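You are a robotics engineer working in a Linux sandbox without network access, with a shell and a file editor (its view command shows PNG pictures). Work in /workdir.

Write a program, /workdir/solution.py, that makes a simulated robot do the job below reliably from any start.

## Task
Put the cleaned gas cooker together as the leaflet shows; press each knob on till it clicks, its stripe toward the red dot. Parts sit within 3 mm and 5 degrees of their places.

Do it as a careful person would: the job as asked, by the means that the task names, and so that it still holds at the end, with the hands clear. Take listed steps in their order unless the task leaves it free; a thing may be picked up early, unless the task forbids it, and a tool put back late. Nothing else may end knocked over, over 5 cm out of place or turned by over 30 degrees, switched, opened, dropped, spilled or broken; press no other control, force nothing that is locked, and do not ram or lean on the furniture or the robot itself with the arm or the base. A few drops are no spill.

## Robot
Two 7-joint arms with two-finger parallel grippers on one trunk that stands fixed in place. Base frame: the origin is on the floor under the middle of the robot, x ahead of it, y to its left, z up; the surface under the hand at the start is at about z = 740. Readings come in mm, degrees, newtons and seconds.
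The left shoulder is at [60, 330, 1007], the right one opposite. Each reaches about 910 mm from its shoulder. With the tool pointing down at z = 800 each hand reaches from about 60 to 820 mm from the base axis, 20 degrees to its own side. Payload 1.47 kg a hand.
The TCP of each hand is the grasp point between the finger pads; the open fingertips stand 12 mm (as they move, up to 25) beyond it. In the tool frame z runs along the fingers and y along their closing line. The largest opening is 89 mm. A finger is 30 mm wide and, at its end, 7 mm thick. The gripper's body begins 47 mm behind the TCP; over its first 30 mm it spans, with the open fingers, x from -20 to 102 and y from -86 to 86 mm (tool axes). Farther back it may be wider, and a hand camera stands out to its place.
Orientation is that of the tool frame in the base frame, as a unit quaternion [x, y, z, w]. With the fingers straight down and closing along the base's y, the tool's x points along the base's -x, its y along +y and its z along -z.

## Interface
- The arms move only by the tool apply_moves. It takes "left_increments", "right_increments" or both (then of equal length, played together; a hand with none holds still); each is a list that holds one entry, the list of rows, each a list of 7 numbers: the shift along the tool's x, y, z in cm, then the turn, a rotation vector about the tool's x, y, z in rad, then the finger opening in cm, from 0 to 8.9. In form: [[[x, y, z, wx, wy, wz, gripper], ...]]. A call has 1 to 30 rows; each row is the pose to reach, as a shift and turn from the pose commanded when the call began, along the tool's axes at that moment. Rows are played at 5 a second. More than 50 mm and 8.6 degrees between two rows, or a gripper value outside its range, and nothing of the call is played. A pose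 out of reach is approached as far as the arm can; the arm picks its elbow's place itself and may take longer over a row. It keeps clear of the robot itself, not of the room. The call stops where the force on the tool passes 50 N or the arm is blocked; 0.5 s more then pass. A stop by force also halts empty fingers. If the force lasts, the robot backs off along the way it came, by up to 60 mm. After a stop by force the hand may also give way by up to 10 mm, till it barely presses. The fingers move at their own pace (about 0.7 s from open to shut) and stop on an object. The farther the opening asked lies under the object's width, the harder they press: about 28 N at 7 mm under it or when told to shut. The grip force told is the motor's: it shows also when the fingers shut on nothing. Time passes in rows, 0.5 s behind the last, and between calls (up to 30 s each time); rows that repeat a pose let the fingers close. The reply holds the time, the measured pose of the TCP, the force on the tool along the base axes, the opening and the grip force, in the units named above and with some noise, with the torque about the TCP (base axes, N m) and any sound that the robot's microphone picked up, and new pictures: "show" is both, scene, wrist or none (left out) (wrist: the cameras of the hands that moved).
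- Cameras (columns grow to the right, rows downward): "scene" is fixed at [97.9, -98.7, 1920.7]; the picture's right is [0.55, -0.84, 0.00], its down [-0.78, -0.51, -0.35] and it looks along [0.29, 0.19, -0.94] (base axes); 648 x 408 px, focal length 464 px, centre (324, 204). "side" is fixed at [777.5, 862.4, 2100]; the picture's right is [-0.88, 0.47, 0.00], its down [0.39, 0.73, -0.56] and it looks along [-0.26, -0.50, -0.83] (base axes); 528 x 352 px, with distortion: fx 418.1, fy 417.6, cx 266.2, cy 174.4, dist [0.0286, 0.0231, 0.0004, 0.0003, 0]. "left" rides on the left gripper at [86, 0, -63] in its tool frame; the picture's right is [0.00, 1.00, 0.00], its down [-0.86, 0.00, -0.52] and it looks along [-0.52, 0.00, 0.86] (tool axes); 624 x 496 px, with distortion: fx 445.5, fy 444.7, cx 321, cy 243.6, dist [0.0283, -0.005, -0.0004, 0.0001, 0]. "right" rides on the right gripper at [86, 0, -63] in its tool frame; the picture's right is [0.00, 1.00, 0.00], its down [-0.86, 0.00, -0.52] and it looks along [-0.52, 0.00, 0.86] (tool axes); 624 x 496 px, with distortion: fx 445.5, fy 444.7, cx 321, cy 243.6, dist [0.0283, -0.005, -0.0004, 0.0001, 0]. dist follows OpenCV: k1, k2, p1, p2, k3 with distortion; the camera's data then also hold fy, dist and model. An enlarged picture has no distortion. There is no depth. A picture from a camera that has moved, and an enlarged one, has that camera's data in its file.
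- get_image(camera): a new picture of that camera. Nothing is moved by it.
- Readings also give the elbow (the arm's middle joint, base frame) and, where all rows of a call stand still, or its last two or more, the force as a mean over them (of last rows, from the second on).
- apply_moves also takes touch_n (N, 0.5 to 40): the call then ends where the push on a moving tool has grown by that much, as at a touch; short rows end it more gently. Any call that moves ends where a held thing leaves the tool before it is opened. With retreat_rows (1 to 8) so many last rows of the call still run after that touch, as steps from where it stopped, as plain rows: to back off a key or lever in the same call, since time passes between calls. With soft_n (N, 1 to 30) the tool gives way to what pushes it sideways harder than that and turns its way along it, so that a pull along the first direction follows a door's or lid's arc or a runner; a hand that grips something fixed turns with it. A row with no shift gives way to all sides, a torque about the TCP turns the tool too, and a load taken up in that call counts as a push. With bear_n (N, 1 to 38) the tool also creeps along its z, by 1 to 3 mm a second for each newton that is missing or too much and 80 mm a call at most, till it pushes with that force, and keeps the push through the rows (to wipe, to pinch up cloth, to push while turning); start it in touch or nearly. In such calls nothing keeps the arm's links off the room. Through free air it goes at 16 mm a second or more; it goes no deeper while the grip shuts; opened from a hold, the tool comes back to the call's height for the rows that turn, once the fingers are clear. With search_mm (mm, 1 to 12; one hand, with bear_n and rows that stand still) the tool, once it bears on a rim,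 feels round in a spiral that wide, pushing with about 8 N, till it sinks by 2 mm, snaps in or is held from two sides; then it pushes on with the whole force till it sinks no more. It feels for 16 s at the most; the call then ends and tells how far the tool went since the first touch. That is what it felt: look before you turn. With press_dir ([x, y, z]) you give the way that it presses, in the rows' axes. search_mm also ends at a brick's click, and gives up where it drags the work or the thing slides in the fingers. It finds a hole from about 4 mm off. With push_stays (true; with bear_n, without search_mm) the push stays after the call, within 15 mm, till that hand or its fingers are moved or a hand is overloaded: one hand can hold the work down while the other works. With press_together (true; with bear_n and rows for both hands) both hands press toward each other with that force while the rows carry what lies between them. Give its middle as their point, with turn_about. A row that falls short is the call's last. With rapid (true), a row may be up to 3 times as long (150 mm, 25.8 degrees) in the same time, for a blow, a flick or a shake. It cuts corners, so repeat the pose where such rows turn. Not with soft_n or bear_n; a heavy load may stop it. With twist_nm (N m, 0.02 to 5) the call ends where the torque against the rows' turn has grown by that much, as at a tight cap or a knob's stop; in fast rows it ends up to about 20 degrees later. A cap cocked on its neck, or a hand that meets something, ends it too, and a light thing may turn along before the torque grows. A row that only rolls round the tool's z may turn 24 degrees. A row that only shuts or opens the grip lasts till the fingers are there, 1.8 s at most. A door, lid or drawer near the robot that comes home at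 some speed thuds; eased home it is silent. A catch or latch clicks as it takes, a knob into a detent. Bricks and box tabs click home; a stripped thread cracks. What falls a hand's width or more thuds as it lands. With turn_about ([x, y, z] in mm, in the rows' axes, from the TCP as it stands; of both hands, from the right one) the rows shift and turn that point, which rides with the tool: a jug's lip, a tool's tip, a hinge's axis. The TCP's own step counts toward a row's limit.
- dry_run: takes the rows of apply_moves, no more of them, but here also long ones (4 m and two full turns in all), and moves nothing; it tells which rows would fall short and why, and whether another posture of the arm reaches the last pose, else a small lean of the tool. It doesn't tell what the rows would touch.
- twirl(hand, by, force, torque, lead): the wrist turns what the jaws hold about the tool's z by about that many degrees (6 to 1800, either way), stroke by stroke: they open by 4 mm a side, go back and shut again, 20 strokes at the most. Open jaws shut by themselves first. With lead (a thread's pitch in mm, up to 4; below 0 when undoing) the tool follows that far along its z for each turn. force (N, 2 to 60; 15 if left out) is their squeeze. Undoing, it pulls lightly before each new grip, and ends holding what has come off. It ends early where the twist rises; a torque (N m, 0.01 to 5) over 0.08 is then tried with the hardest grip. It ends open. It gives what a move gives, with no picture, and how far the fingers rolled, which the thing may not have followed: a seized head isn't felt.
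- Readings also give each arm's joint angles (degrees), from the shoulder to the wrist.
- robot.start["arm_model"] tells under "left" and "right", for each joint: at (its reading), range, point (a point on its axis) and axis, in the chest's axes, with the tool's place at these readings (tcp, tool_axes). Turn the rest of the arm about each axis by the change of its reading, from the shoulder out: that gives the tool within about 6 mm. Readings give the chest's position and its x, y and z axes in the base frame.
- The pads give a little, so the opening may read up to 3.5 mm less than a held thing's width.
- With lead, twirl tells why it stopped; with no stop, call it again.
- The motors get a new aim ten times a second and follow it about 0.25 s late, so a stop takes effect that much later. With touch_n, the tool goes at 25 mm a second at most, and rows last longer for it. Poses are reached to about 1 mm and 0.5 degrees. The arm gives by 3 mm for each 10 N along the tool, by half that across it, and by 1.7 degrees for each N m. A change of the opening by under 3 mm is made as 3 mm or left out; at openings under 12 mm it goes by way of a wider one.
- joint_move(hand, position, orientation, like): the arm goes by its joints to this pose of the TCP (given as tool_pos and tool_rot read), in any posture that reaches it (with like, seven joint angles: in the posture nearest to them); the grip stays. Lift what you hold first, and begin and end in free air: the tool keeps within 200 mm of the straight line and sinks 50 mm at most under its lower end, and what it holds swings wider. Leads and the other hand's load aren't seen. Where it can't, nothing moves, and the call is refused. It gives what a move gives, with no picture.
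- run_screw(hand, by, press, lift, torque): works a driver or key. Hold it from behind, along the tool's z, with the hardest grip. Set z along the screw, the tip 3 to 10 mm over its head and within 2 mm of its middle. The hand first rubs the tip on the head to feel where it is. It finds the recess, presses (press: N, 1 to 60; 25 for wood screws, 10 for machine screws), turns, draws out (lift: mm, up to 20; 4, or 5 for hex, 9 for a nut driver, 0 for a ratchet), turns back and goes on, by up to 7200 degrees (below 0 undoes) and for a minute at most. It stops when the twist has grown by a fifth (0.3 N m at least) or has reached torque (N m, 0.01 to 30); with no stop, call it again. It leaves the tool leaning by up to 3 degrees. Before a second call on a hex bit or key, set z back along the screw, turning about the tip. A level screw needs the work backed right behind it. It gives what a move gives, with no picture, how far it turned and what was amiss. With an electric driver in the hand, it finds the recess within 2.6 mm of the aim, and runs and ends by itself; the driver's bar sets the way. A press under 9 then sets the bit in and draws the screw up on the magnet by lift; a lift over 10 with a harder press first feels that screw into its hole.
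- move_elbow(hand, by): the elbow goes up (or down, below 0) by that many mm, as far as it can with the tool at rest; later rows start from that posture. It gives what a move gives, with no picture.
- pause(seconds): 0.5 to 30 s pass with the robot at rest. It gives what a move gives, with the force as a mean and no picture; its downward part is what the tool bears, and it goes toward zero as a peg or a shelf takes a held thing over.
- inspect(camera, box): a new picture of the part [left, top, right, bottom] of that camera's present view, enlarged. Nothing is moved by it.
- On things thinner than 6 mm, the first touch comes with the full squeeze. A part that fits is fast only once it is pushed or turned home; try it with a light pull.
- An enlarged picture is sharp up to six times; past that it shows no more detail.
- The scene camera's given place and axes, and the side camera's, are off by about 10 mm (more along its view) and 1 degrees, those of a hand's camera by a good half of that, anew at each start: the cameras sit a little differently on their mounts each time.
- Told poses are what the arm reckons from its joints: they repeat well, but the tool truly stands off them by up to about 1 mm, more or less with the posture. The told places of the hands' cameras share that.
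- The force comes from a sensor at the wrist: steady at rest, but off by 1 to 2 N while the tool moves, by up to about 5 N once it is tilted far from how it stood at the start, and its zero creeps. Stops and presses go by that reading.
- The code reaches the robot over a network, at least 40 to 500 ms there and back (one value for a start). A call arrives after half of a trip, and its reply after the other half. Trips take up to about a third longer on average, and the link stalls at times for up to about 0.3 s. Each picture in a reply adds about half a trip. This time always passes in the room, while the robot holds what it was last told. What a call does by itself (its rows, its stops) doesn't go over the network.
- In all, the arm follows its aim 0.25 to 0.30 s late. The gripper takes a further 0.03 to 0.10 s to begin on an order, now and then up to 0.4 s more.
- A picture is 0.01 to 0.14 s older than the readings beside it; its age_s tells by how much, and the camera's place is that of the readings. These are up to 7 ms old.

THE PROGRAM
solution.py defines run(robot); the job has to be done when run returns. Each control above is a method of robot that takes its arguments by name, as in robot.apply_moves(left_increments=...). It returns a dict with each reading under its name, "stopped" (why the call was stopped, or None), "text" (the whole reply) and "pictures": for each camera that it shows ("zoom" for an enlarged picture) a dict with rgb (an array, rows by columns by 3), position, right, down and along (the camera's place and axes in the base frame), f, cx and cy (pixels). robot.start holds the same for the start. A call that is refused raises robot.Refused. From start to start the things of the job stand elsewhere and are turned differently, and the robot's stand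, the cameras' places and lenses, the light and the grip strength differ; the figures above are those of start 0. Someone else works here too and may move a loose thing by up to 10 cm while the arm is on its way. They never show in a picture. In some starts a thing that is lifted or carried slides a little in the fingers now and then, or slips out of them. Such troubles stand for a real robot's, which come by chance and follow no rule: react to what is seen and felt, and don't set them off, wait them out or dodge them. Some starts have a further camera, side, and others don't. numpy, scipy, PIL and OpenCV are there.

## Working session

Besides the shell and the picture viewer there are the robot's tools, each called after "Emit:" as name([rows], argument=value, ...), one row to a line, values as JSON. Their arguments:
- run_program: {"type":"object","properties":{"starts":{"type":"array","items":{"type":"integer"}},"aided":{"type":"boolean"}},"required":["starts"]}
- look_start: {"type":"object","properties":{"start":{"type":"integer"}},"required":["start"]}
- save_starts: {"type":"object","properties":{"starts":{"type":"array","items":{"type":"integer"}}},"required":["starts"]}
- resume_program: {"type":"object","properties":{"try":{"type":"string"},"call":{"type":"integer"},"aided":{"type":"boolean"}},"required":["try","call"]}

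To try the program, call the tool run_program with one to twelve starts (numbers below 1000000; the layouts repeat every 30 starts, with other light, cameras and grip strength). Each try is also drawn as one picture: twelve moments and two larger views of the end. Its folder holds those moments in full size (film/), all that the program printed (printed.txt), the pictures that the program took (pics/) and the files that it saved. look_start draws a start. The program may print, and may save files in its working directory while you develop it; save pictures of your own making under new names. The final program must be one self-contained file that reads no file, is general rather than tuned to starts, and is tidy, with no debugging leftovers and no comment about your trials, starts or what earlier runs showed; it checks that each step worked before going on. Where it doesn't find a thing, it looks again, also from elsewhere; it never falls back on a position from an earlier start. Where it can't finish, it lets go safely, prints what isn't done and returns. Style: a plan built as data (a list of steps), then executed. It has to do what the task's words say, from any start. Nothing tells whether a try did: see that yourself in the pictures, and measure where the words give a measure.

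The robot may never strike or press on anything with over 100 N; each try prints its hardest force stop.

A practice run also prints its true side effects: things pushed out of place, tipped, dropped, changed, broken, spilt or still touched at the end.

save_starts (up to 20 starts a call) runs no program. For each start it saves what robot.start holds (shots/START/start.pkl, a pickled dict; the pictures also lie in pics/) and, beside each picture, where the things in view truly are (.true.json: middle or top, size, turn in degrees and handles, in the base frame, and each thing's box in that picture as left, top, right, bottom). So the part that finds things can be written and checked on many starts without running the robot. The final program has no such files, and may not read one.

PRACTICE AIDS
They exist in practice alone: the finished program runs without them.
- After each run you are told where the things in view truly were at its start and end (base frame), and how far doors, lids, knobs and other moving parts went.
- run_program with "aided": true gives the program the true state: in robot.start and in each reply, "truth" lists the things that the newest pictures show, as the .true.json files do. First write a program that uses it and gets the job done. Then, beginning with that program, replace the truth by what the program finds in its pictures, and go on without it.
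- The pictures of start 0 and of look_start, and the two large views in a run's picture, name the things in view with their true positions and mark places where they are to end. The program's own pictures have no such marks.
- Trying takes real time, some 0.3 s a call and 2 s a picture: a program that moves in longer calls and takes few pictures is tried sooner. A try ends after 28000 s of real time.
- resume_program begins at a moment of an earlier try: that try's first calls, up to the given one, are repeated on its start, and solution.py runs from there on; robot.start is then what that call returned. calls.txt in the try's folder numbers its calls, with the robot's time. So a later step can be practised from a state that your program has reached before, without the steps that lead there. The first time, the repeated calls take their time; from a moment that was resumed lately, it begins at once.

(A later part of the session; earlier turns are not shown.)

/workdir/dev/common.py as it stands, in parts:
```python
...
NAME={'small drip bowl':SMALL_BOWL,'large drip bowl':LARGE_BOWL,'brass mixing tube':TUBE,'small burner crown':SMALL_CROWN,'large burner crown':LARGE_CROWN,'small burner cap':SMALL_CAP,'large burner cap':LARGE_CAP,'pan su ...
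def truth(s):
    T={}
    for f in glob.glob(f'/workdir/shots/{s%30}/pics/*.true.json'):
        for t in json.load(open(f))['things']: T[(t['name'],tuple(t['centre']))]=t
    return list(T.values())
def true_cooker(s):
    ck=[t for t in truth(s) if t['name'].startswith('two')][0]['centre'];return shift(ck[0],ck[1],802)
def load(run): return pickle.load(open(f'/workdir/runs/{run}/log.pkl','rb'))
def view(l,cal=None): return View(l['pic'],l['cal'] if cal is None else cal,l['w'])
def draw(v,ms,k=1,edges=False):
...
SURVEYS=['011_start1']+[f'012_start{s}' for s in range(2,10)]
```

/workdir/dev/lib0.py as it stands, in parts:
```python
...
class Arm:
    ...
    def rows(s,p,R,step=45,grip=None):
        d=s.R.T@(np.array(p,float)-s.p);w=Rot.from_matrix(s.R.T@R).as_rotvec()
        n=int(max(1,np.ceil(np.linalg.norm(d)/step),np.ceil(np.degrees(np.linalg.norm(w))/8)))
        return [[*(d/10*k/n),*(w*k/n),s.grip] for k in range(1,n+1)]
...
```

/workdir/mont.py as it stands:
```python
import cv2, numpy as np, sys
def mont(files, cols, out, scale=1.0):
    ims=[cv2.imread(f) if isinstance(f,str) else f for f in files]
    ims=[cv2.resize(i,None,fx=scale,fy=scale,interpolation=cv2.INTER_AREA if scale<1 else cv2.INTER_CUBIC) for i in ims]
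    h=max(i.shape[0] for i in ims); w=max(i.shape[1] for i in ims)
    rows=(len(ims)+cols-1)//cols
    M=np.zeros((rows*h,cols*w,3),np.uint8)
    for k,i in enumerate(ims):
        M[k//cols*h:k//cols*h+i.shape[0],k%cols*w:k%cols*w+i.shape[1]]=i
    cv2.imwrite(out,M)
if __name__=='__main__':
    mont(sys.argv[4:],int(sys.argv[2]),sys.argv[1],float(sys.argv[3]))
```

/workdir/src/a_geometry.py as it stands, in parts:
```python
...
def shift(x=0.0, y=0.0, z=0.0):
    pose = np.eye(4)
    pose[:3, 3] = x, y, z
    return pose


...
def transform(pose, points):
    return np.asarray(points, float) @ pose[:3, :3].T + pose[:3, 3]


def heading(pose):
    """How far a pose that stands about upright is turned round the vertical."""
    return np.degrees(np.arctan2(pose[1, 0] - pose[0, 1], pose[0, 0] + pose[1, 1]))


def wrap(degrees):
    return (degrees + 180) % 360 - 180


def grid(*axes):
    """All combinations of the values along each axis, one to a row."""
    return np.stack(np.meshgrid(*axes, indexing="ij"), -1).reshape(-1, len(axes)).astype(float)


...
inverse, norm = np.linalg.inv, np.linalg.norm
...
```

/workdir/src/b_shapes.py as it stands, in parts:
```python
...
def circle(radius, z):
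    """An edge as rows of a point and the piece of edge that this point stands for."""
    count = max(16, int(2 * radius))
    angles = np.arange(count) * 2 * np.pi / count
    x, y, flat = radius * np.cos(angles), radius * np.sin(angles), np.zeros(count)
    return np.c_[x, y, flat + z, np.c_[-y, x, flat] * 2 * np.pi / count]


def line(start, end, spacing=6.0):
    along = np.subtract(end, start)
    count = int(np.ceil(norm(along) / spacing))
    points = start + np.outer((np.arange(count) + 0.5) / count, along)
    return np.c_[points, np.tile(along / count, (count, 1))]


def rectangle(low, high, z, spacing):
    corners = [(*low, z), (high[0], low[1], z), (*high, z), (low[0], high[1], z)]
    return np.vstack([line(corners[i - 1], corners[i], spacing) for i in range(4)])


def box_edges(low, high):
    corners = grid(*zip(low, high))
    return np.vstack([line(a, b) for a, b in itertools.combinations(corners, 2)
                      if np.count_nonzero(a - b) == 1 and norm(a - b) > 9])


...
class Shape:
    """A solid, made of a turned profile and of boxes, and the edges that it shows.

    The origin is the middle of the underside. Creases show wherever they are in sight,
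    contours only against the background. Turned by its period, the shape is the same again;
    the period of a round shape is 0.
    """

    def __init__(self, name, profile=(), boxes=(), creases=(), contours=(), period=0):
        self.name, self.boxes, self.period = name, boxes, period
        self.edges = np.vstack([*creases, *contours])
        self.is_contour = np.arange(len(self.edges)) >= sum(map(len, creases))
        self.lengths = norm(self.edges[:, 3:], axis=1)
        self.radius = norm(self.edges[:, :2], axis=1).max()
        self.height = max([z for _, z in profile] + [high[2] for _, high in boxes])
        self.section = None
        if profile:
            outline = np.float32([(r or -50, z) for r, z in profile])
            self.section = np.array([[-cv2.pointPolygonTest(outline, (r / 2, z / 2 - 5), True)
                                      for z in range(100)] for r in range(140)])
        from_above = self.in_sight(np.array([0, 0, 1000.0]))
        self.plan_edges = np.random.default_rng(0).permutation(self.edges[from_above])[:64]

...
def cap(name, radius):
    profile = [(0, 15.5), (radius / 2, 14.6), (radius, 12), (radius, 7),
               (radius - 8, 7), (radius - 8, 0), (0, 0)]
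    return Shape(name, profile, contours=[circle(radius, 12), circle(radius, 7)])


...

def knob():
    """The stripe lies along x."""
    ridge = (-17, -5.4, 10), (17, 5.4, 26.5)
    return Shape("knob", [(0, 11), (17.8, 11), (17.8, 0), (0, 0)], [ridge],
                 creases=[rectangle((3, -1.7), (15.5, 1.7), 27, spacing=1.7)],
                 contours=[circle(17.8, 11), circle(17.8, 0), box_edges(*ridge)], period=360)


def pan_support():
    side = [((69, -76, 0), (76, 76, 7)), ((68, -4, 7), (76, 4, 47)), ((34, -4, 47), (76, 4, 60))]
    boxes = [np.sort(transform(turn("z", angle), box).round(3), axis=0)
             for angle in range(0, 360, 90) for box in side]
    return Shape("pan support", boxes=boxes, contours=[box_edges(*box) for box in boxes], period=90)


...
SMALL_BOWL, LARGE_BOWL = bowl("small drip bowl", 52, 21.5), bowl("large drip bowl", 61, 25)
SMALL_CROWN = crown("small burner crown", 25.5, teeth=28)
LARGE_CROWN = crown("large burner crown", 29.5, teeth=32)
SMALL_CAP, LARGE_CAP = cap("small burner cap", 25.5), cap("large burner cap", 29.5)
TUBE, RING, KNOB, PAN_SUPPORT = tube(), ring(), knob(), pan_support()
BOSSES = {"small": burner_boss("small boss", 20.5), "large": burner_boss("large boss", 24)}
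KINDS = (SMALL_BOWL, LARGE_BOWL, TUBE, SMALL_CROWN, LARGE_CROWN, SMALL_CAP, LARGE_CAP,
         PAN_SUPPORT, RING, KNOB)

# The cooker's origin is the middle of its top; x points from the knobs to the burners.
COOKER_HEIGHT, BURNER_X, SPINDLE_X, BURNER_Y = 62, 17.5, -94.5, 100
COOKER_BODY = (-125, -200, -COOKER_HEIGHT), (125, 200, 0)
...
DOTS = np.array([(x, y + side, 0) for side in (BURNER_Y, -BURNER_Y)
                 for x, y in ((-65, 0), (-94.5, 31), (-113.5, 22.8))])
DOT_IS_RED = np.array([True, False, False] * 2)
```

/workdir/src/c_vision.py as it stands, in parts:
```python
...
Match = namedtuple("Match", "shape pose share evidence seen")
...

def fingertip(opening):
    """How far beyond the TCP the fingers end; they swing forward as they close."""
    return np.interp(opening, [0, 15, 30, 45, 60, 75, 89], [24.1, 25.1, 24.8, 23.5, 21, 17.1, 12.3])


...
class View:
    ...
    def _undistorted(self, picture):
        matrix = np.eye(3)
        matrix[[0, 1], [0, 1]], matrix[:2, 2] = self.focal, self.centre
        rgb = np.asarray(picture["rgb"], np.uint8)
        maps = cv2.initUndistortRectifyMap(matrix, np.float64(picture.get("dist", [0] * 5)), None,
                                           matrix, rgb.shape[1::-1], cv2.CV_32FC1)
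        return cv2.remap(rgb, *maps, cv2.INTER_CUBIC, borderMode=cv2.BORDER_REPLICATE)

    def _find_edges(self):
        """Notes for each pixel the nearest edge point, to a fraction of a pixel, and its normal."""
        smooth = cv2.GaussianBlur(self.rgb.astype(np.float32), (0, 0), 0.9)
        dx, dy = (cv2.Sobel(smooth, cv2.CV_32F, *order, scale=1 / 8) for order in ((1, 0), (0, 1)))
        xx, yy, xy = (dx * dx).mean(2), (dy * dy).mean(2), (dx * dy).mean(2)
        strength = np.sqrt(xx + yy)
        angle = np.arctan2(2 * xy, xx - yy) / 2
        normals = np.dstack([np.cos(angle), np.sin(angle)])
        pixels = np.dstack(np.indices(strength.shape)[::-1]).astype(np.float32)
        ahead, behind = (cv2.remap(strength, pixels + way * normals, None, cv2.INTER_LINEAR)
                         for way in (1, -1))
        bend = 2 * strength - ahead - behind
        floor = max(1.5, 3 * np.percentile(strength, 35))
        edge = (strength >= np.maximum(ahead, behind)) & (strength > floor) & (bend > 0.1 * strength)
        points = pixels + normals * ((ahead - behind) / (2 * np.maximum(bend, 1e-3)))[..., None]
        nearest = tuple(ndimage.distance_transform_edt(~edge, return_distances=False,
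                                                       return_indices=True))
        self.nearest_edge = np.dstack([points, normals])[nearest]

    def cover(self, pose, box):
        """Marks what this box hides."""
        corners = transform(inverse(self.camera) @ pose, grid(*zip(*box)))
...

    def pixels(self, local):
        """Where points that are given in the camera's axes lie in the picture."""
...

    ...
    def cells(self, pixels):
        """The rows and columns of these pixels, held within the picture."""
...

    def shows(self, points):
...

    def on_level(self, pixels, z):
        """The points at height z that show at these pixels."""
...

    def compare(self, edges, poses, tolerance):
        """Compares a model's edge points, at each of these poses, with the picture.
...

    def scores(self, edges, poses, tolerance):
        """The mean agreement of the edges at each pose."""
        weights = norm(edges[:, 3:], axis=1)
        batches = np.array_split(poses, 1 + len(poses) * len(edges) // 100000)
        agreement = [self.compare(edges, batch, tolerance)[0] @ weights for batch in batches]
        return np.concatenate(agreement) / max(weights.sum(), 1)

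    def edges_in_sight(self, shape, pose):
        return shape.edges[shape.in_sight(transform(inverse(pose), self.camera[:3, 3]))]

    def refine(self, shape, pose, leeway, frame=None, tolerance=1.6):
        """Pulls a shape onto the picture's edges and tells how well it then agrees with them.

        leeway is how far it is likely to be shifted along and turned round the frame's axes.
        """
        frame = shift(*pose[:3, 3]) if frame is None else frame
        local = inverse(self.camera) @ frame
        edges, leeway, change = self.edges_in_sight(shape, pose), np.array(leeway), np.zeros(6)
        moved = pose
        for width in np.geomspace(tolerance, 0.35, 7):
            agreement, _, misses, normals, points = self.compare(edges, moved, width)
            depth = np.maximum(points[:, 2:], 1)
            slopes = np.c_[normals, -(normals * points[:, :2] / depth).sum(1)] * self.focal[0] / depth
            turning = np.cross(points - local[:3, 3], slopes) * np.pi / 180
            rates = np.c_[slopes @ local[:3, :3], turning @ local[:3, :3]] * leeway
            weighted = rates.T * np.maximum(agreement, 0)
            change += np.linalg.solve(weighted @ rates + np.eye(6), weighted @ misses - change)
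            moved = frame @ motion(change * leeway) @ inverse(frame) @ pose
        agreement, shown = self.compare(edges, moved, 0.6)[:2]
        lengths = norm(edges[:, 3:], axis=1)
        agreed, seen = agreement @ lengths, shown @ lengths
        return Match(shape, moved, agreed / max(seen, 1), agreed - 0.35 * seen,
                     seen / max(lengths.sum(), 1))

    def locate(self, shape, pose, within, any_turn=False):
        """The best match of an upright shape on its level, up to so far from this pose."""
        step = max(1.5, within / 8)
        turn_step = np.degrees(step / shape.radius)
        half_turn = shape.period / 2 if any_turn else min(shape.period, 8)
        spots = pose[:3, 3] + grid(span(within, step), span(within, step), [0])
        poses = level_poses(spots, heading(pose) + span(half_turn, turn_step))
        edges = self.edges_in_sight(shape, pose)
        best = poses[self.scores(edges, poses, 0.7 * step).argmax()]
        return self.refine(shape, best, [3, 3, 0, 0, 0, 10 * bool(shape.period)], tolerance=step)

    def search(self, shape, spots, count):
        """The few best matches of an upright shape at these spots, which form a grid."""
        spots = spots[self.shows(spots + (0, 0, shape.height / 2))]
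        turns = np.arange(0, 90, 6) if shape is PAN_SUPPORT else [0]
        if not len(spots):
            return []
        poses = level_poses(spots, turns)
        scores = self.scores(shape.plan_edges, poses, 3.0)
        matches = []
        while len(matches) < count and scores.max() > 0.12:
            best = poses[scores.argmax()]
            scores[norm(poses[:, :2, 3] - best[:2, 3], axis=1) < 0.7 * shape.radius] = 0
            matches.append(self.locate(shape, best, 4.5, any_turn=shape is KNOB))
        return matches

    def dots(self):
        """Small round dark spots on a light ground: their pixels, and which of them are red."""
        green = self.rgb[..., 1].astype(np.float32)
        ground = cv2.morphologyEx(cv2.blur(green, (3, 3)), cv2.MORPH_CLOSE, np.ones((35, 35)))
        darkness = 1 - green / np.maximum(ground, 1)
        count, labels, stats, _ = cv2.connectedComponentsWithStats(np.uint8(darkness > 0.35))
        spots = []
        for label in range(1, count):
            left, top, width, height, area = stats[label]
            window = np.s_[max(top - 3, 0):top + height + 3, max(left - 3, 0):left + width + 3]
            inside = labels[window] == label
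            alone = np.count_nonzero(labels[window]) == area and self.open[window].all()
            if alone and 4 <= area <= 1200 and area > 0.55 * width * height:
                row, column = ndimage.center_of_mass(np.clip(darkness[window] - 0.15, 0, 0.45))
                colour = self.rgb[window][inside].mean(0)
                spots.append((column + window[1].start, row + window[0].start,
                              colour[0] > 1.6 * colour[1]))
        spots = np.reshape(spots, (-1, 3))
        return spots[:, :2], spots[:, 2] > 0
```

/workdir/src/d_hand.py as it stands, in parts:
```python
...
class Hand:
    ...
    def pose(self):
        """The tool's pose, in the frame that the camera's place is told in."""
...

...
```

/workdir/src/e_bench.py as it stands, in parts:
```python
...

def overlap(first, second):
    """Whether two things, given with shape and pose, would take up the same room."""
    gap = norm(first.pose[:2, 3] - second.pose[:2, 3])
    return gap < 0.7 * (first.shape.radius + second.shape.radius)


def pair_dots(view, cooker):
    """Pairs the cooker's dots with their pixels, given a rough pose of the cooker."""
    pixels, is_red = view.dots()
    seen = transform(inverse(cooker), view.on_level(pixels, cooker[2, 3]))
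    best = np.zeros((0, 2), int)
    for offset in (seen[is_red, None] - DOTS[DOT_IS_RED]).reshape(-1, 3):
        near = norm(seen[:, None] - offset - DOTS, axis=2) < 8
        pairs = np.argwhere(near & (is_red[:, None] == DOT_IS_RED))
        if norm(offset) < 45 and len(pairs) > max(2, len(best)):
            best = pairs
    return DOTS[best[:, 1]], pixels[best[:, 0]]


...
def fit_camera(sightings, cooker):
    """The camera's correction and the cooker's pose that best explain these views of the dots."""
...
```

```bash
cd /workdir && python3 - <<'EOF'
s=open('src/b_shapes.py').read()
s=s.replace("62, 17.5, -94.5, 100","62, 18, -94, 100").replace("((-65, 0), (-94.5, 31), (-113.5, 22.8))","((-64.5, 0), (-94, 31), (-113, 22.9))")
open('src/b_shapes.py','w').write(s)
EOF
cat > dev/t4.py <<'EOF'
from common import *
ims=[];rows=[];boss=[]
for r in SURVEYS:
    s=int(r.split('start')[1]);L=load(r);T=truth(s);ck=true_cooker(s)
    t0=time.time()
    for i,l in enumerate(L):
        if l['by'][1]!='look_down' or l['by'][2]!='run': continue
        v=view(l)
        c=fit_camera([(u,*pair_dots(u,ck)) for u in [view(x) for x in L if x['side']==l['side'] and 'calibrate' in x['by']]],ck)[1] if i in (8,18) else None
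        if c is not None:
            y=100 if l['side']=='left' else -100
            ms=[v.locate(b,c@shift(18,y,4),4) for b in BOSSES.values()]
            m=max(ms,key=lambda m:m.share);print('boss',y,[round(x.share,2) for x in ms],transform(inverse(c),m.pose[:3,3]))
        v.cover(ck,COOKER_BODY)
        ms=[]
        for k in KINDS:
            st=7 if k is PAN_SUPPORT else 4
            sp=grid(np.arange(150,1000,st),np.arange(-750,850,st),[740])
            ms+=v.search(k,sp,4)
        keep=[]
        for m in sorted(ms,key=lambda m:-m.evidence):
            if m.share>0.25 and m.seen>0.6 and not any(overlap(m,o) for o in keep): keep.append(m)
        bad=False
        for m in keep:
            d=[(norm(m.pose[:2,3]-t['centre'][:2]),wrap(heading(m.pose)-t['yaw']-90)) for t in T if NAME.get(t['name']) is m.shape]
            ok=min(d)[0]<6
            if ok and m.shape is KNOB and abs(min(d)[1])>10: print('knob yaw',s,i,min(d),m.share)
            rows.append((m.shape.name,ok,m.share,m.evidence,s,i,min(d)[0]));bad|=(not ok and m.share>0.4)
        for t in T:
            k=NAME.get(t['name'])
            if k and v.shows(np.array(t['centre'])+circle(k.radius,0)[:,:3]).mean()>0.9 and not any(m.shape is k and norm(m.pose[:2,3]-t['centre'][:2])<6 for m in keep):
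                print('missed',s,i,t['name'],[(round(m.share,2),round(m.evidence)) for m in ms if m.shape is k and norm(m.pose[:2,3]-t['centre'][:2])<6]);bad=True
        if bad: ims.append(draw(v,keep))
    print(s,round(time.time()-t0,1))
for k in KINDS:
    g=np.array([(*r[2:4],r[6]) for r in rows if r[0]==k.name and r[1]]).reshape(-1,3)
    print(k.name,len(g),len(g) and (g.min(0),np.median(g,0),g.max(0)),'false',sorted([(round(float(r[2]),2),round(r[3]),r[4],r[5]) for r in rows if r[0]==k.name and not r[1]])[::-1][:8])
mont(ims[:9],3,'/workdir/v/a.png')
EOF
cd dev && python3 t4.py 2>&1 | sed 's/np.float32//g;s/np.float64//g'
```

```text
boss 100 [(0.54), (0.44)] [ 17.85 100.31   4.  ]
knob yaw 1 8 ((0.6591700005146176), (-91.33077138570856)) 0.5033891897314127
knob yaw 1 8 ((0.14657115538523238), (82.52763018853835)) 0.5014673175048624
boss -100 [(0.24), (0.42)] [  17.43 -100.44    4.  ]
knob yaw 1 18 ((1.285096607491881), (-93.06959737350151)) 0.547888388246546
knob yaw 1 18 ((1.537044618446033), (77.97237139900352)) 0.48711584509745376
1 29.0
boss 100 [(0.58), (0.46)] [ 17.6  100.06   4.  ]
knob yaw 2 8 ((0.25925178063815923), (16.420041085008137)) 0.6205387083637535
boss -100 [(0.25), (0.51)] [  17.87 -100.89    4.  ]
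2 29.5
boss 100 [(0.49), (0.35)] [ 18.14 101.71   4.  ]
knob yaw 3 8 ((3.46086858960405), (167.8768372364175)) 0.604881037915327
knob yaw 3 8 ((2.7456930379584232), (36.10840051919334)) 0.5698000804924125
boss -100 [(0.24), (0.49)] [  18.11 -100.42    4.  ]
knob yaw 3 18 ((0.5102371129654134), (-173.8126279315155)) 0.6518096690555705
knob yaw 3 18 ((0.6770251738997835), (83.99760230837762)) 0.45816244277726714
3 26.5
boss 100 [(0.55), (0.38)] [ 17.59 100.6    4.  ]
knob yaw 4 8 ((1.2570831531079028), (30.58742744927386)) 0.5641940830978596
boss -100 [(0.25), (0.53)] [  17.19 -100.53    4.  ]
4 27.4
boss 100 [(0.54), (0.42)] [17.59 99.26  4.  ]
boss -100 [(0.25), (0.51)] [  17.28 -100.2     4.  ]
5 27.7
boss 100 [(0.49), (0.42)] [ 17.7  100.06   4.  ]
boss -100 [(0.21), (0.5)] [ 16.86 -99.96   4.  ]
knob yaw 6 18 ((1.0820189565280776), (75.99492260975941)) 0.5021176311119326
missed 6 19 small burner cap []
6 23.9
boss 100 [(0.58), (0.41)] [18.26 99.77  4.  ]
knob yaw 7 8 ((0.9756801658556902), (32.63933594646491)) 0.5619247038714972
missed 7 9 gas knob []
boss -100 [(0.24), (0.51)] [  17.61 -100.3     4.  ]
7 26.6
boss 100 [(0.49), (0.41)] [17.64 99.73  4.  ]
knob yaw 8 8 ((0.4316697312603098), (94.22102075591442)) 0.5513421501319299
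knob yaw 8 8 ((4.969235687386019), (85.45603347935264)) 0.2592264692628565
boss -100 [(0.28), (0.49)] [  17.69 -101.07    4.  ]
knob yaw 8 18 ((1.0991514229277388), (120.9201710186938)) 0.4829306139560786
8 22.4
knob yaw 9 20 ((1.6398545562078193), (105.44136902560814)) 0.5669030001874659
knob yaw 9 20 ((2.395108152059071), (-82.11966870093295)) 0.49726116732892334
9 20.7
small drip bowl 18 (array([  0.79, 363.83,   0.18]), array([  0.89, 512.04,   0.65]), array([  0.93, 580.48,   2.67])) false [(0.37, 12, 8, 18)]
large drip bowl 17 (array([  0.85, 425.15,   0.63]), array([  0.87, 611.29,   1.42]), array([  0.91, 651.84,   2.86])) false []
mixing tube 26 (array([ 0.57, 52.06,  0.13]), array([ 0.72, 93.9 ,  1.15]), array([  0.82, 117.91,   2.88])) false [(0.34, -2, 6, 19), (0.33, -5, 4, 18)]
small burner crown 14 (array([ 0.48, 62.68,  0.7 ]), array([  0.62, 197.49,   1.55]), array([  0.68, 246.  ,   2.7 ])) false []
large burner crown 15 (array([  0.55, 167.32,   0.1 ]), array([  0.68, 262.39,   0.44]), array([  0.73, 312.09,   1.08])) false []
small burner cap 12 (array([ 0.49, 16.99,  1.05]), array([ 0.75, 76.49,  1.88]), array([  0.85, 124.59,   4.01])) false [(0.56, 25, 4, 8), (0.38, 3, 1, 20), (0.32, -5, 8, 20), (0.3, -8, 2, 20), (0.3, -9, 2, 20), (0.29, -10, 9, 21), (0.27, -15, 9, 22), (0.25, -18, 5, 20)]
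large burner cap 12 (array([ 0.57, 31.37,  0.2 ]), array([ 0.72, 84.48,  0.74]), array([  0.78, 120.76,   1.43])) false [(0.6, 32, 3, 18), (0.53, 41, 6, 19), (0.53, 27, 5, 8), (0.53, 23, 9, 11), (0.39, 9, 3, 10), (0.38, 5, 4, 10), (0.27, -16, 7, 19), (0.27, -16, 3, 8)]
pan support 30 (array([  0.51, 242.16,   0.17]), array([  0.68, 550.4 ,   1.38]), array([  0.75, 804.65,   5.46])) false [(0.38, 29, 9, 21), (0.26, -98, 2, 19)]
knob ring 33 (array([ 0.5 , 47.32,  0.22]), array([ 0.61, 84.44,  1.11]), array([  0.71, 118.19,   5.6 ])) false []
knob 33 (array([  0.26, -18.18,   0.13]), array([ 0.64, 58.28,  1.1 ]), array([ 0.8 , 79.48,  4.97])) false [(0.37, 2, 7, 20), (0.35, -1, 1, 9), (0.34, -2, 8, 9), (0.33, -2, 6, 20), (0.33, -4, 9, 11), (0.33, -4, 5, 9), (0.32, -5, 6, 20), (0.32, -7, 8, 9)]
```

View /workdir/v/a.png

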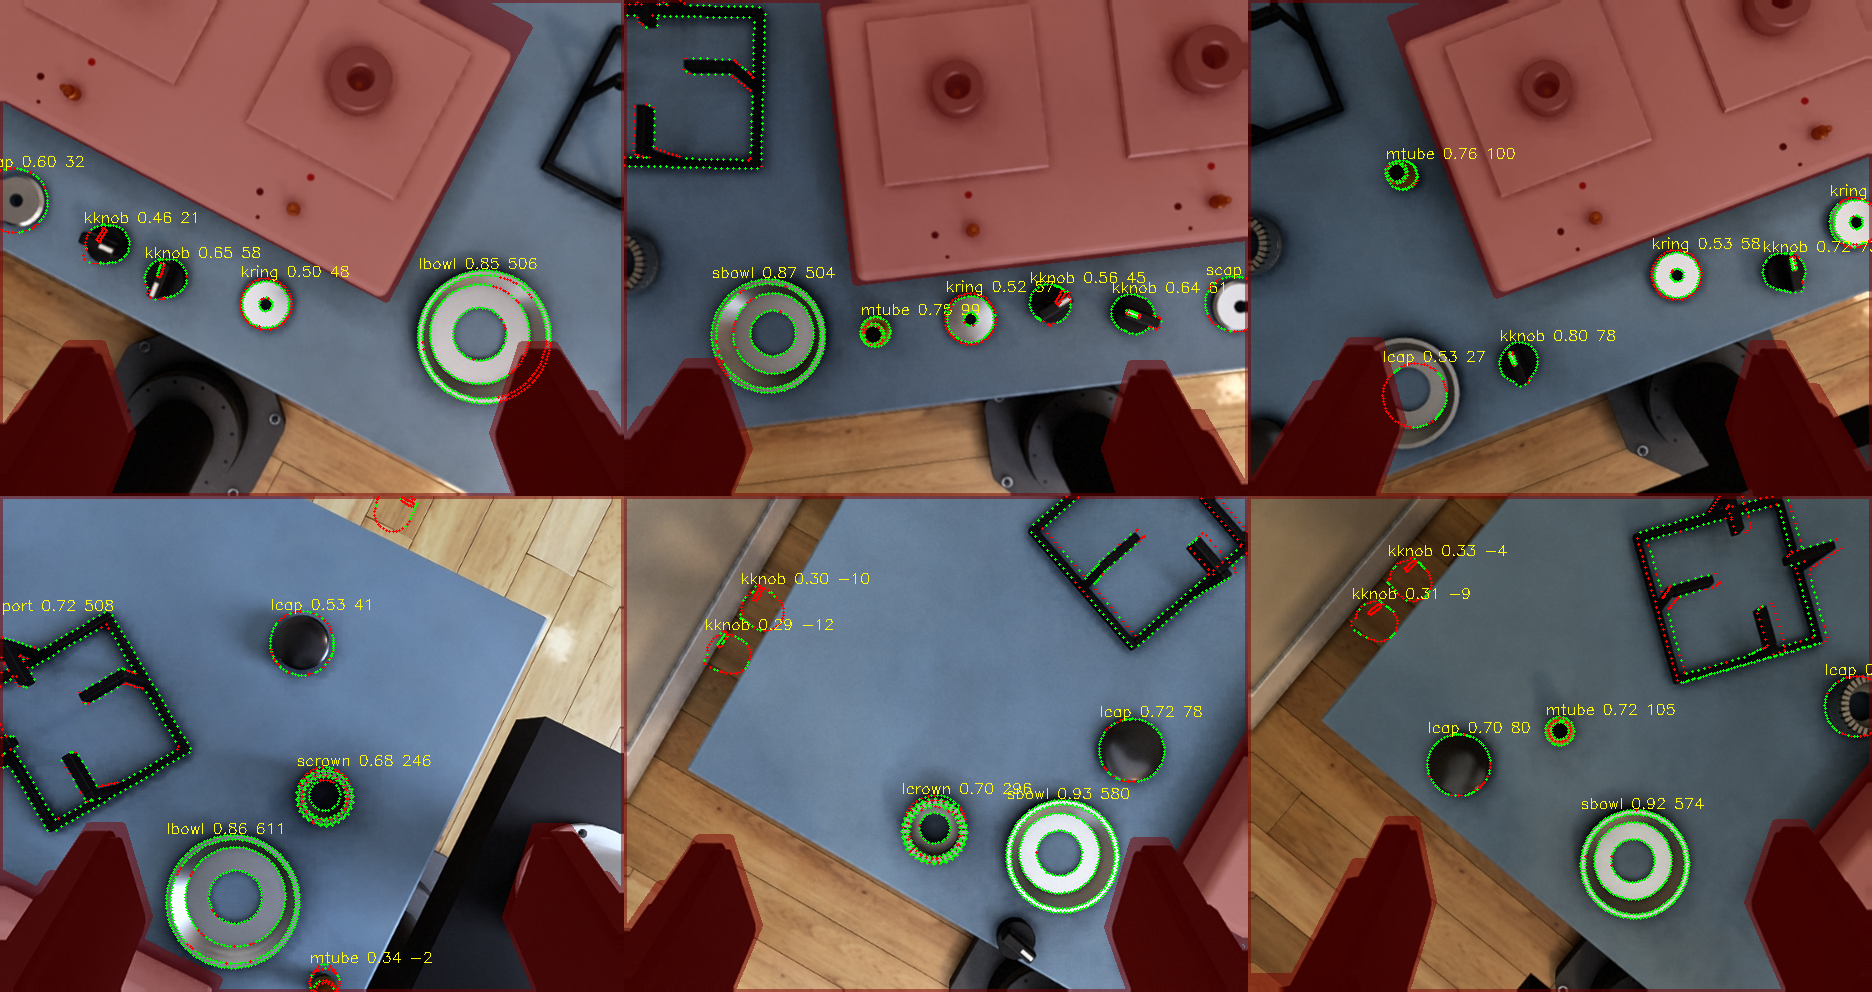

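```bash
cd /workdir && python3 - <<'EOF'
s=open('src/b_shapes.py').read()
s=s.replace('''    contours only against the background. Turned by its period, the shape is the same again;
    the period of a round shape is 0.
    """

    def __init__(self, name, profile=(), boxes=(), creases=(), contours=(), period=0):
        self.name, self.boxes, self.period = name, boxes, period
''','''    contours only against the background. Turned by its period, the shape is the same again;
    the period of a round shape is 0. Of its shades, the first points look darker than the second.
    """

    def __init__(self, name, profile=(), boxes=(), creases=(), contours=(), period=0, shades=()):
        self.name, self.boxes, self.period = name, boxes, period
        self.shades = [points[::1 + len(points) // 20, :3] for points in shades]
''')
s=s.replace('''    return Shape(name, profile, contours=[circle(radius, 12), circle(radius, 7)])''','''    return Shape(name, profile, contours=[circle(radius, 12), circle(radius, 7)],
                 shades=[circle(0.8 * radius, 13), circle(1.35 * radius, 6)])''')
old=s[s.index('def knob():'):s.index('def pan_support')]
s=s.replace(old,'''def knob():
    """The stripe lies along x."""
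    ridge = (-17, -5.4, 10), (17, 5.4, 26.5)
    black = np.vstack([circle(12, 11), line((-15, 0, 27), (0, 0, 27), 2)])
    light = np.vstack([circle(27, 6), line((4, 0, 27), (14.5, 0, 27), 0.2)])
    return Shape("knob", [(0, 11), (17.8, 11), (17.8, 0), (0, 0)], [ridge],
                 creases=[rectangle((3, -1.7), (15.5, 1.7), 27, spacing=1.7)],
                 contours=[circle(17.8, 11), circle(17.8, 0), box_edges(*ridge)],
                 period=360, shades=[black, light])


''')
s=s.replace('''KINDS = (SMALL_BOWL, LARGE_BOWL, TUBE, SMALL_CROWN, LARGE_CROWN, SMALL_CAP, LARGE_CAP,
         PAN_SUPPORT, RING, KNOB)''','''KINDS = (PAN_SUPPORT, LARGE_BOWL, SMALL_BOWL, LARGE_CROWN, SMALL_CROWN, TUBE, RING, KNOB,
         LARGE_CAP, SMALL_CAP)''')
open('src/b_shapes.py','w').write(s)
s=open('src/c_vision.py').read()
s=s.replace('''        strength = np.sqrt(xx + yy)
''','''        strength = np.sqrt(xx + yy)
        self.brightness = smooth.mean(2)
''')
old=s[s.index('    def scores(self'):s.index('    def edges_in_sight')]
s=s.replace(old,'''    def contrast(self, shape, poses):
        """How much darker the shape's dark points are than its light ones, from -1 to 1."""
        if not shape.shades:
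            return np.zeros(poses.shape[:-2])
        local = inverse(self.camera) @ poses
        places = (points @ local[..., :3, :3].swapaxes(-1, -2) + local[..., None, :3, 3]
                  for points in shape.shades)
        dark, light = (self.brightness[self.cells(self.pixels(each))].mean(-1) for each in places)
        return (light - dark) / (light + dark + 1)

    def scores(self, shape, edges, poses, tolerance):
        """How well these edges of the shape, and its shades, agree with the picture at each pose."""
        weights = norm(edges[:, 3:], axis=1)
        weights /= max(weights.sum(), 1)
        batches = np.array_split(poses, 1 + len(poses) * len(edges) // 50000)
        return np.concatenate([self.compare(edges, batch, tolerance)[0] @ weights
                               + 0.7 * self.contrast(shape, batch) for batch in batches])

''')
s=s.replace("self.scores(edges, poses, 0.7 * step)","self.scores(shape, edges, poses, 0.7 * step)")
s=s.replace("self.scores(shape.plan_edges, poses, 3.0)","self.scores(shape, shape.plan_edges, poses, 3.0)")
s=s.replace('''        return Match(shape, moved, agreed / max(seen, 1), agreed - 0.35 * seen,''','''        return Match(shape, moved, agreed / max(seen, 1), agreed - 0.25 * seen,''')
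s=s.replace('''    def dots(self):''','''    def find_parts(self, level):
        """All parts that stand on this level."""
        corners = self.on_level(grid([0, self.size[0]], [0, self.size[1]]), level)
        low, high = np.clip([corners.min(0), corners.max(0)], *(self.camera[:3, 3] + [[-450], [450]]))
        matches = []
        for shape in KINDS:
            step = 7 if shape is PAN_SUPPORT else 4
            spots = grid(np.arange(low[0], high[0], step), np.arange(low[1], high[1], step), [level])
            for other in matches:
                if other.share > 0.55:
                    spots = spots[norm(spots - other.pose[:3, 3], axis=1) > 0.8 * other.shape.radius]
            matches += [match for match in self.search(shape, spots, 6) if match.share > 0.42
                        and match.seen > 0.6 and self.contrast(shape, match.pose) >= 0]
        return without_overlaps(matches)

    def dots(self):''')
s=s.replace('''def fingertip(opening):''','''def overlap(first, second):
    """Whether two things, each with a shape and a pose, would take up the same room."""
    gap = norm(first.pose[:2, 3] - second.pose[:2, 3])
    return gap < 0.7 * (first.shape.radius + second.shape.radius)


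def without_overlaps(matches):
    """Of matches that claim the same room, keeps the one with the most evidence."""
    kept = []
    for match in sorted(matches, key=lambda match: -match.evidence):
        if not any(overlap(match, other) for other in kept):
            kept.append(match)
    return kept


def fingertip(opening):''')
open('src/c_vision.py','w').write(s)
s=open('src/e_bench.py').read()
old=s[s.index('def overlap'):s.index('def pair_dots')]
s=s.replace(old,'')
open('src/e_bench.py','w').write(s)
s=open('dev/t4.py').read()
old=s[s.index("        c=fit_camera"):s.index("        bad=False")]
s=s.replace(old,'''        v.cover(ck,COOKER_BODY)
        ms=keep=v.find_parts(740.)
''')
open('dev/t4.py','w').write(s)
EOF
cd dev && python3 t4.py 2>&1 | sed 's/np.float32//g;s/np.float64//g'
```

```text
1 29.0
2 25.9
3 24.0
4 22.9
5 22.9
6 23.6
missed 7 9 gas knob []
7 24.7
8 24.7
9 23.2
pan support 30 (array([  0.45, 336.99,   0.17]), array([  0.69, 751.53,   1.28]), array([  0.76, 998.91,   3.77])) false []
large drip bowl 17 (array([  0.85, 507.44,   0.63]), array([  0.87, 730.29,   1.42]), array([  0.91, 769.67,   2.86])) false []
small drip bowl 18 (array([  0.79, 427.59,   0.18]), array([  0.89, 611.67,   0.65]), array([  0.93, 680.45,   2.67])) false []
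large burner crown 15 (array([  0.55, 245.9 ,   0.1 ]), array([  0.67, 331.24,   0.44]), array([  0.73, 396.08,   1.08])) false []
small burner crown 14 (array([ 0.43, 86.27,  0.7 ]), array([  0.62, 268.89,   1.54]), array([  0.68, 320.61,   2.69])) false []
mixing tube 27 (array([ 0.57, 56.25,  0.13]), array([  0.72, 117.42,   1.01]), array([  0.82, 143.04,   2.88])) false []
knob ring 34 (array([ 0.5 , 80.33,  0.2 ]), array([  0.61, 110.96,   1.1 ]), array([  0.71, 150.78,   5.6 ])) false []
knob 33 (array([ 0.6 , 67.72,  0.1 ]), array([ 0.74, 89.96,  1.05]), array([  0.8 , 105.8 ,   3.64])) false []
large burner cap 13 (array([ 0.45, 37.14,  0.16]), array([  0.72, 105.49,   0.78]), array([  0.78, 148.74,   5.28])) false [(0.54, 39, 1, 8), (0.5, 32, 8, 19), (0.42, 25, 4, 10)]
small burner cap 12 (array([ 0.6 , 52.03,  1.05]), array([ 0.74, 95.61,  1.78]), array([  0.85, 149.43,   2.44])) false [(0.45, 21, 4, 8)]
```

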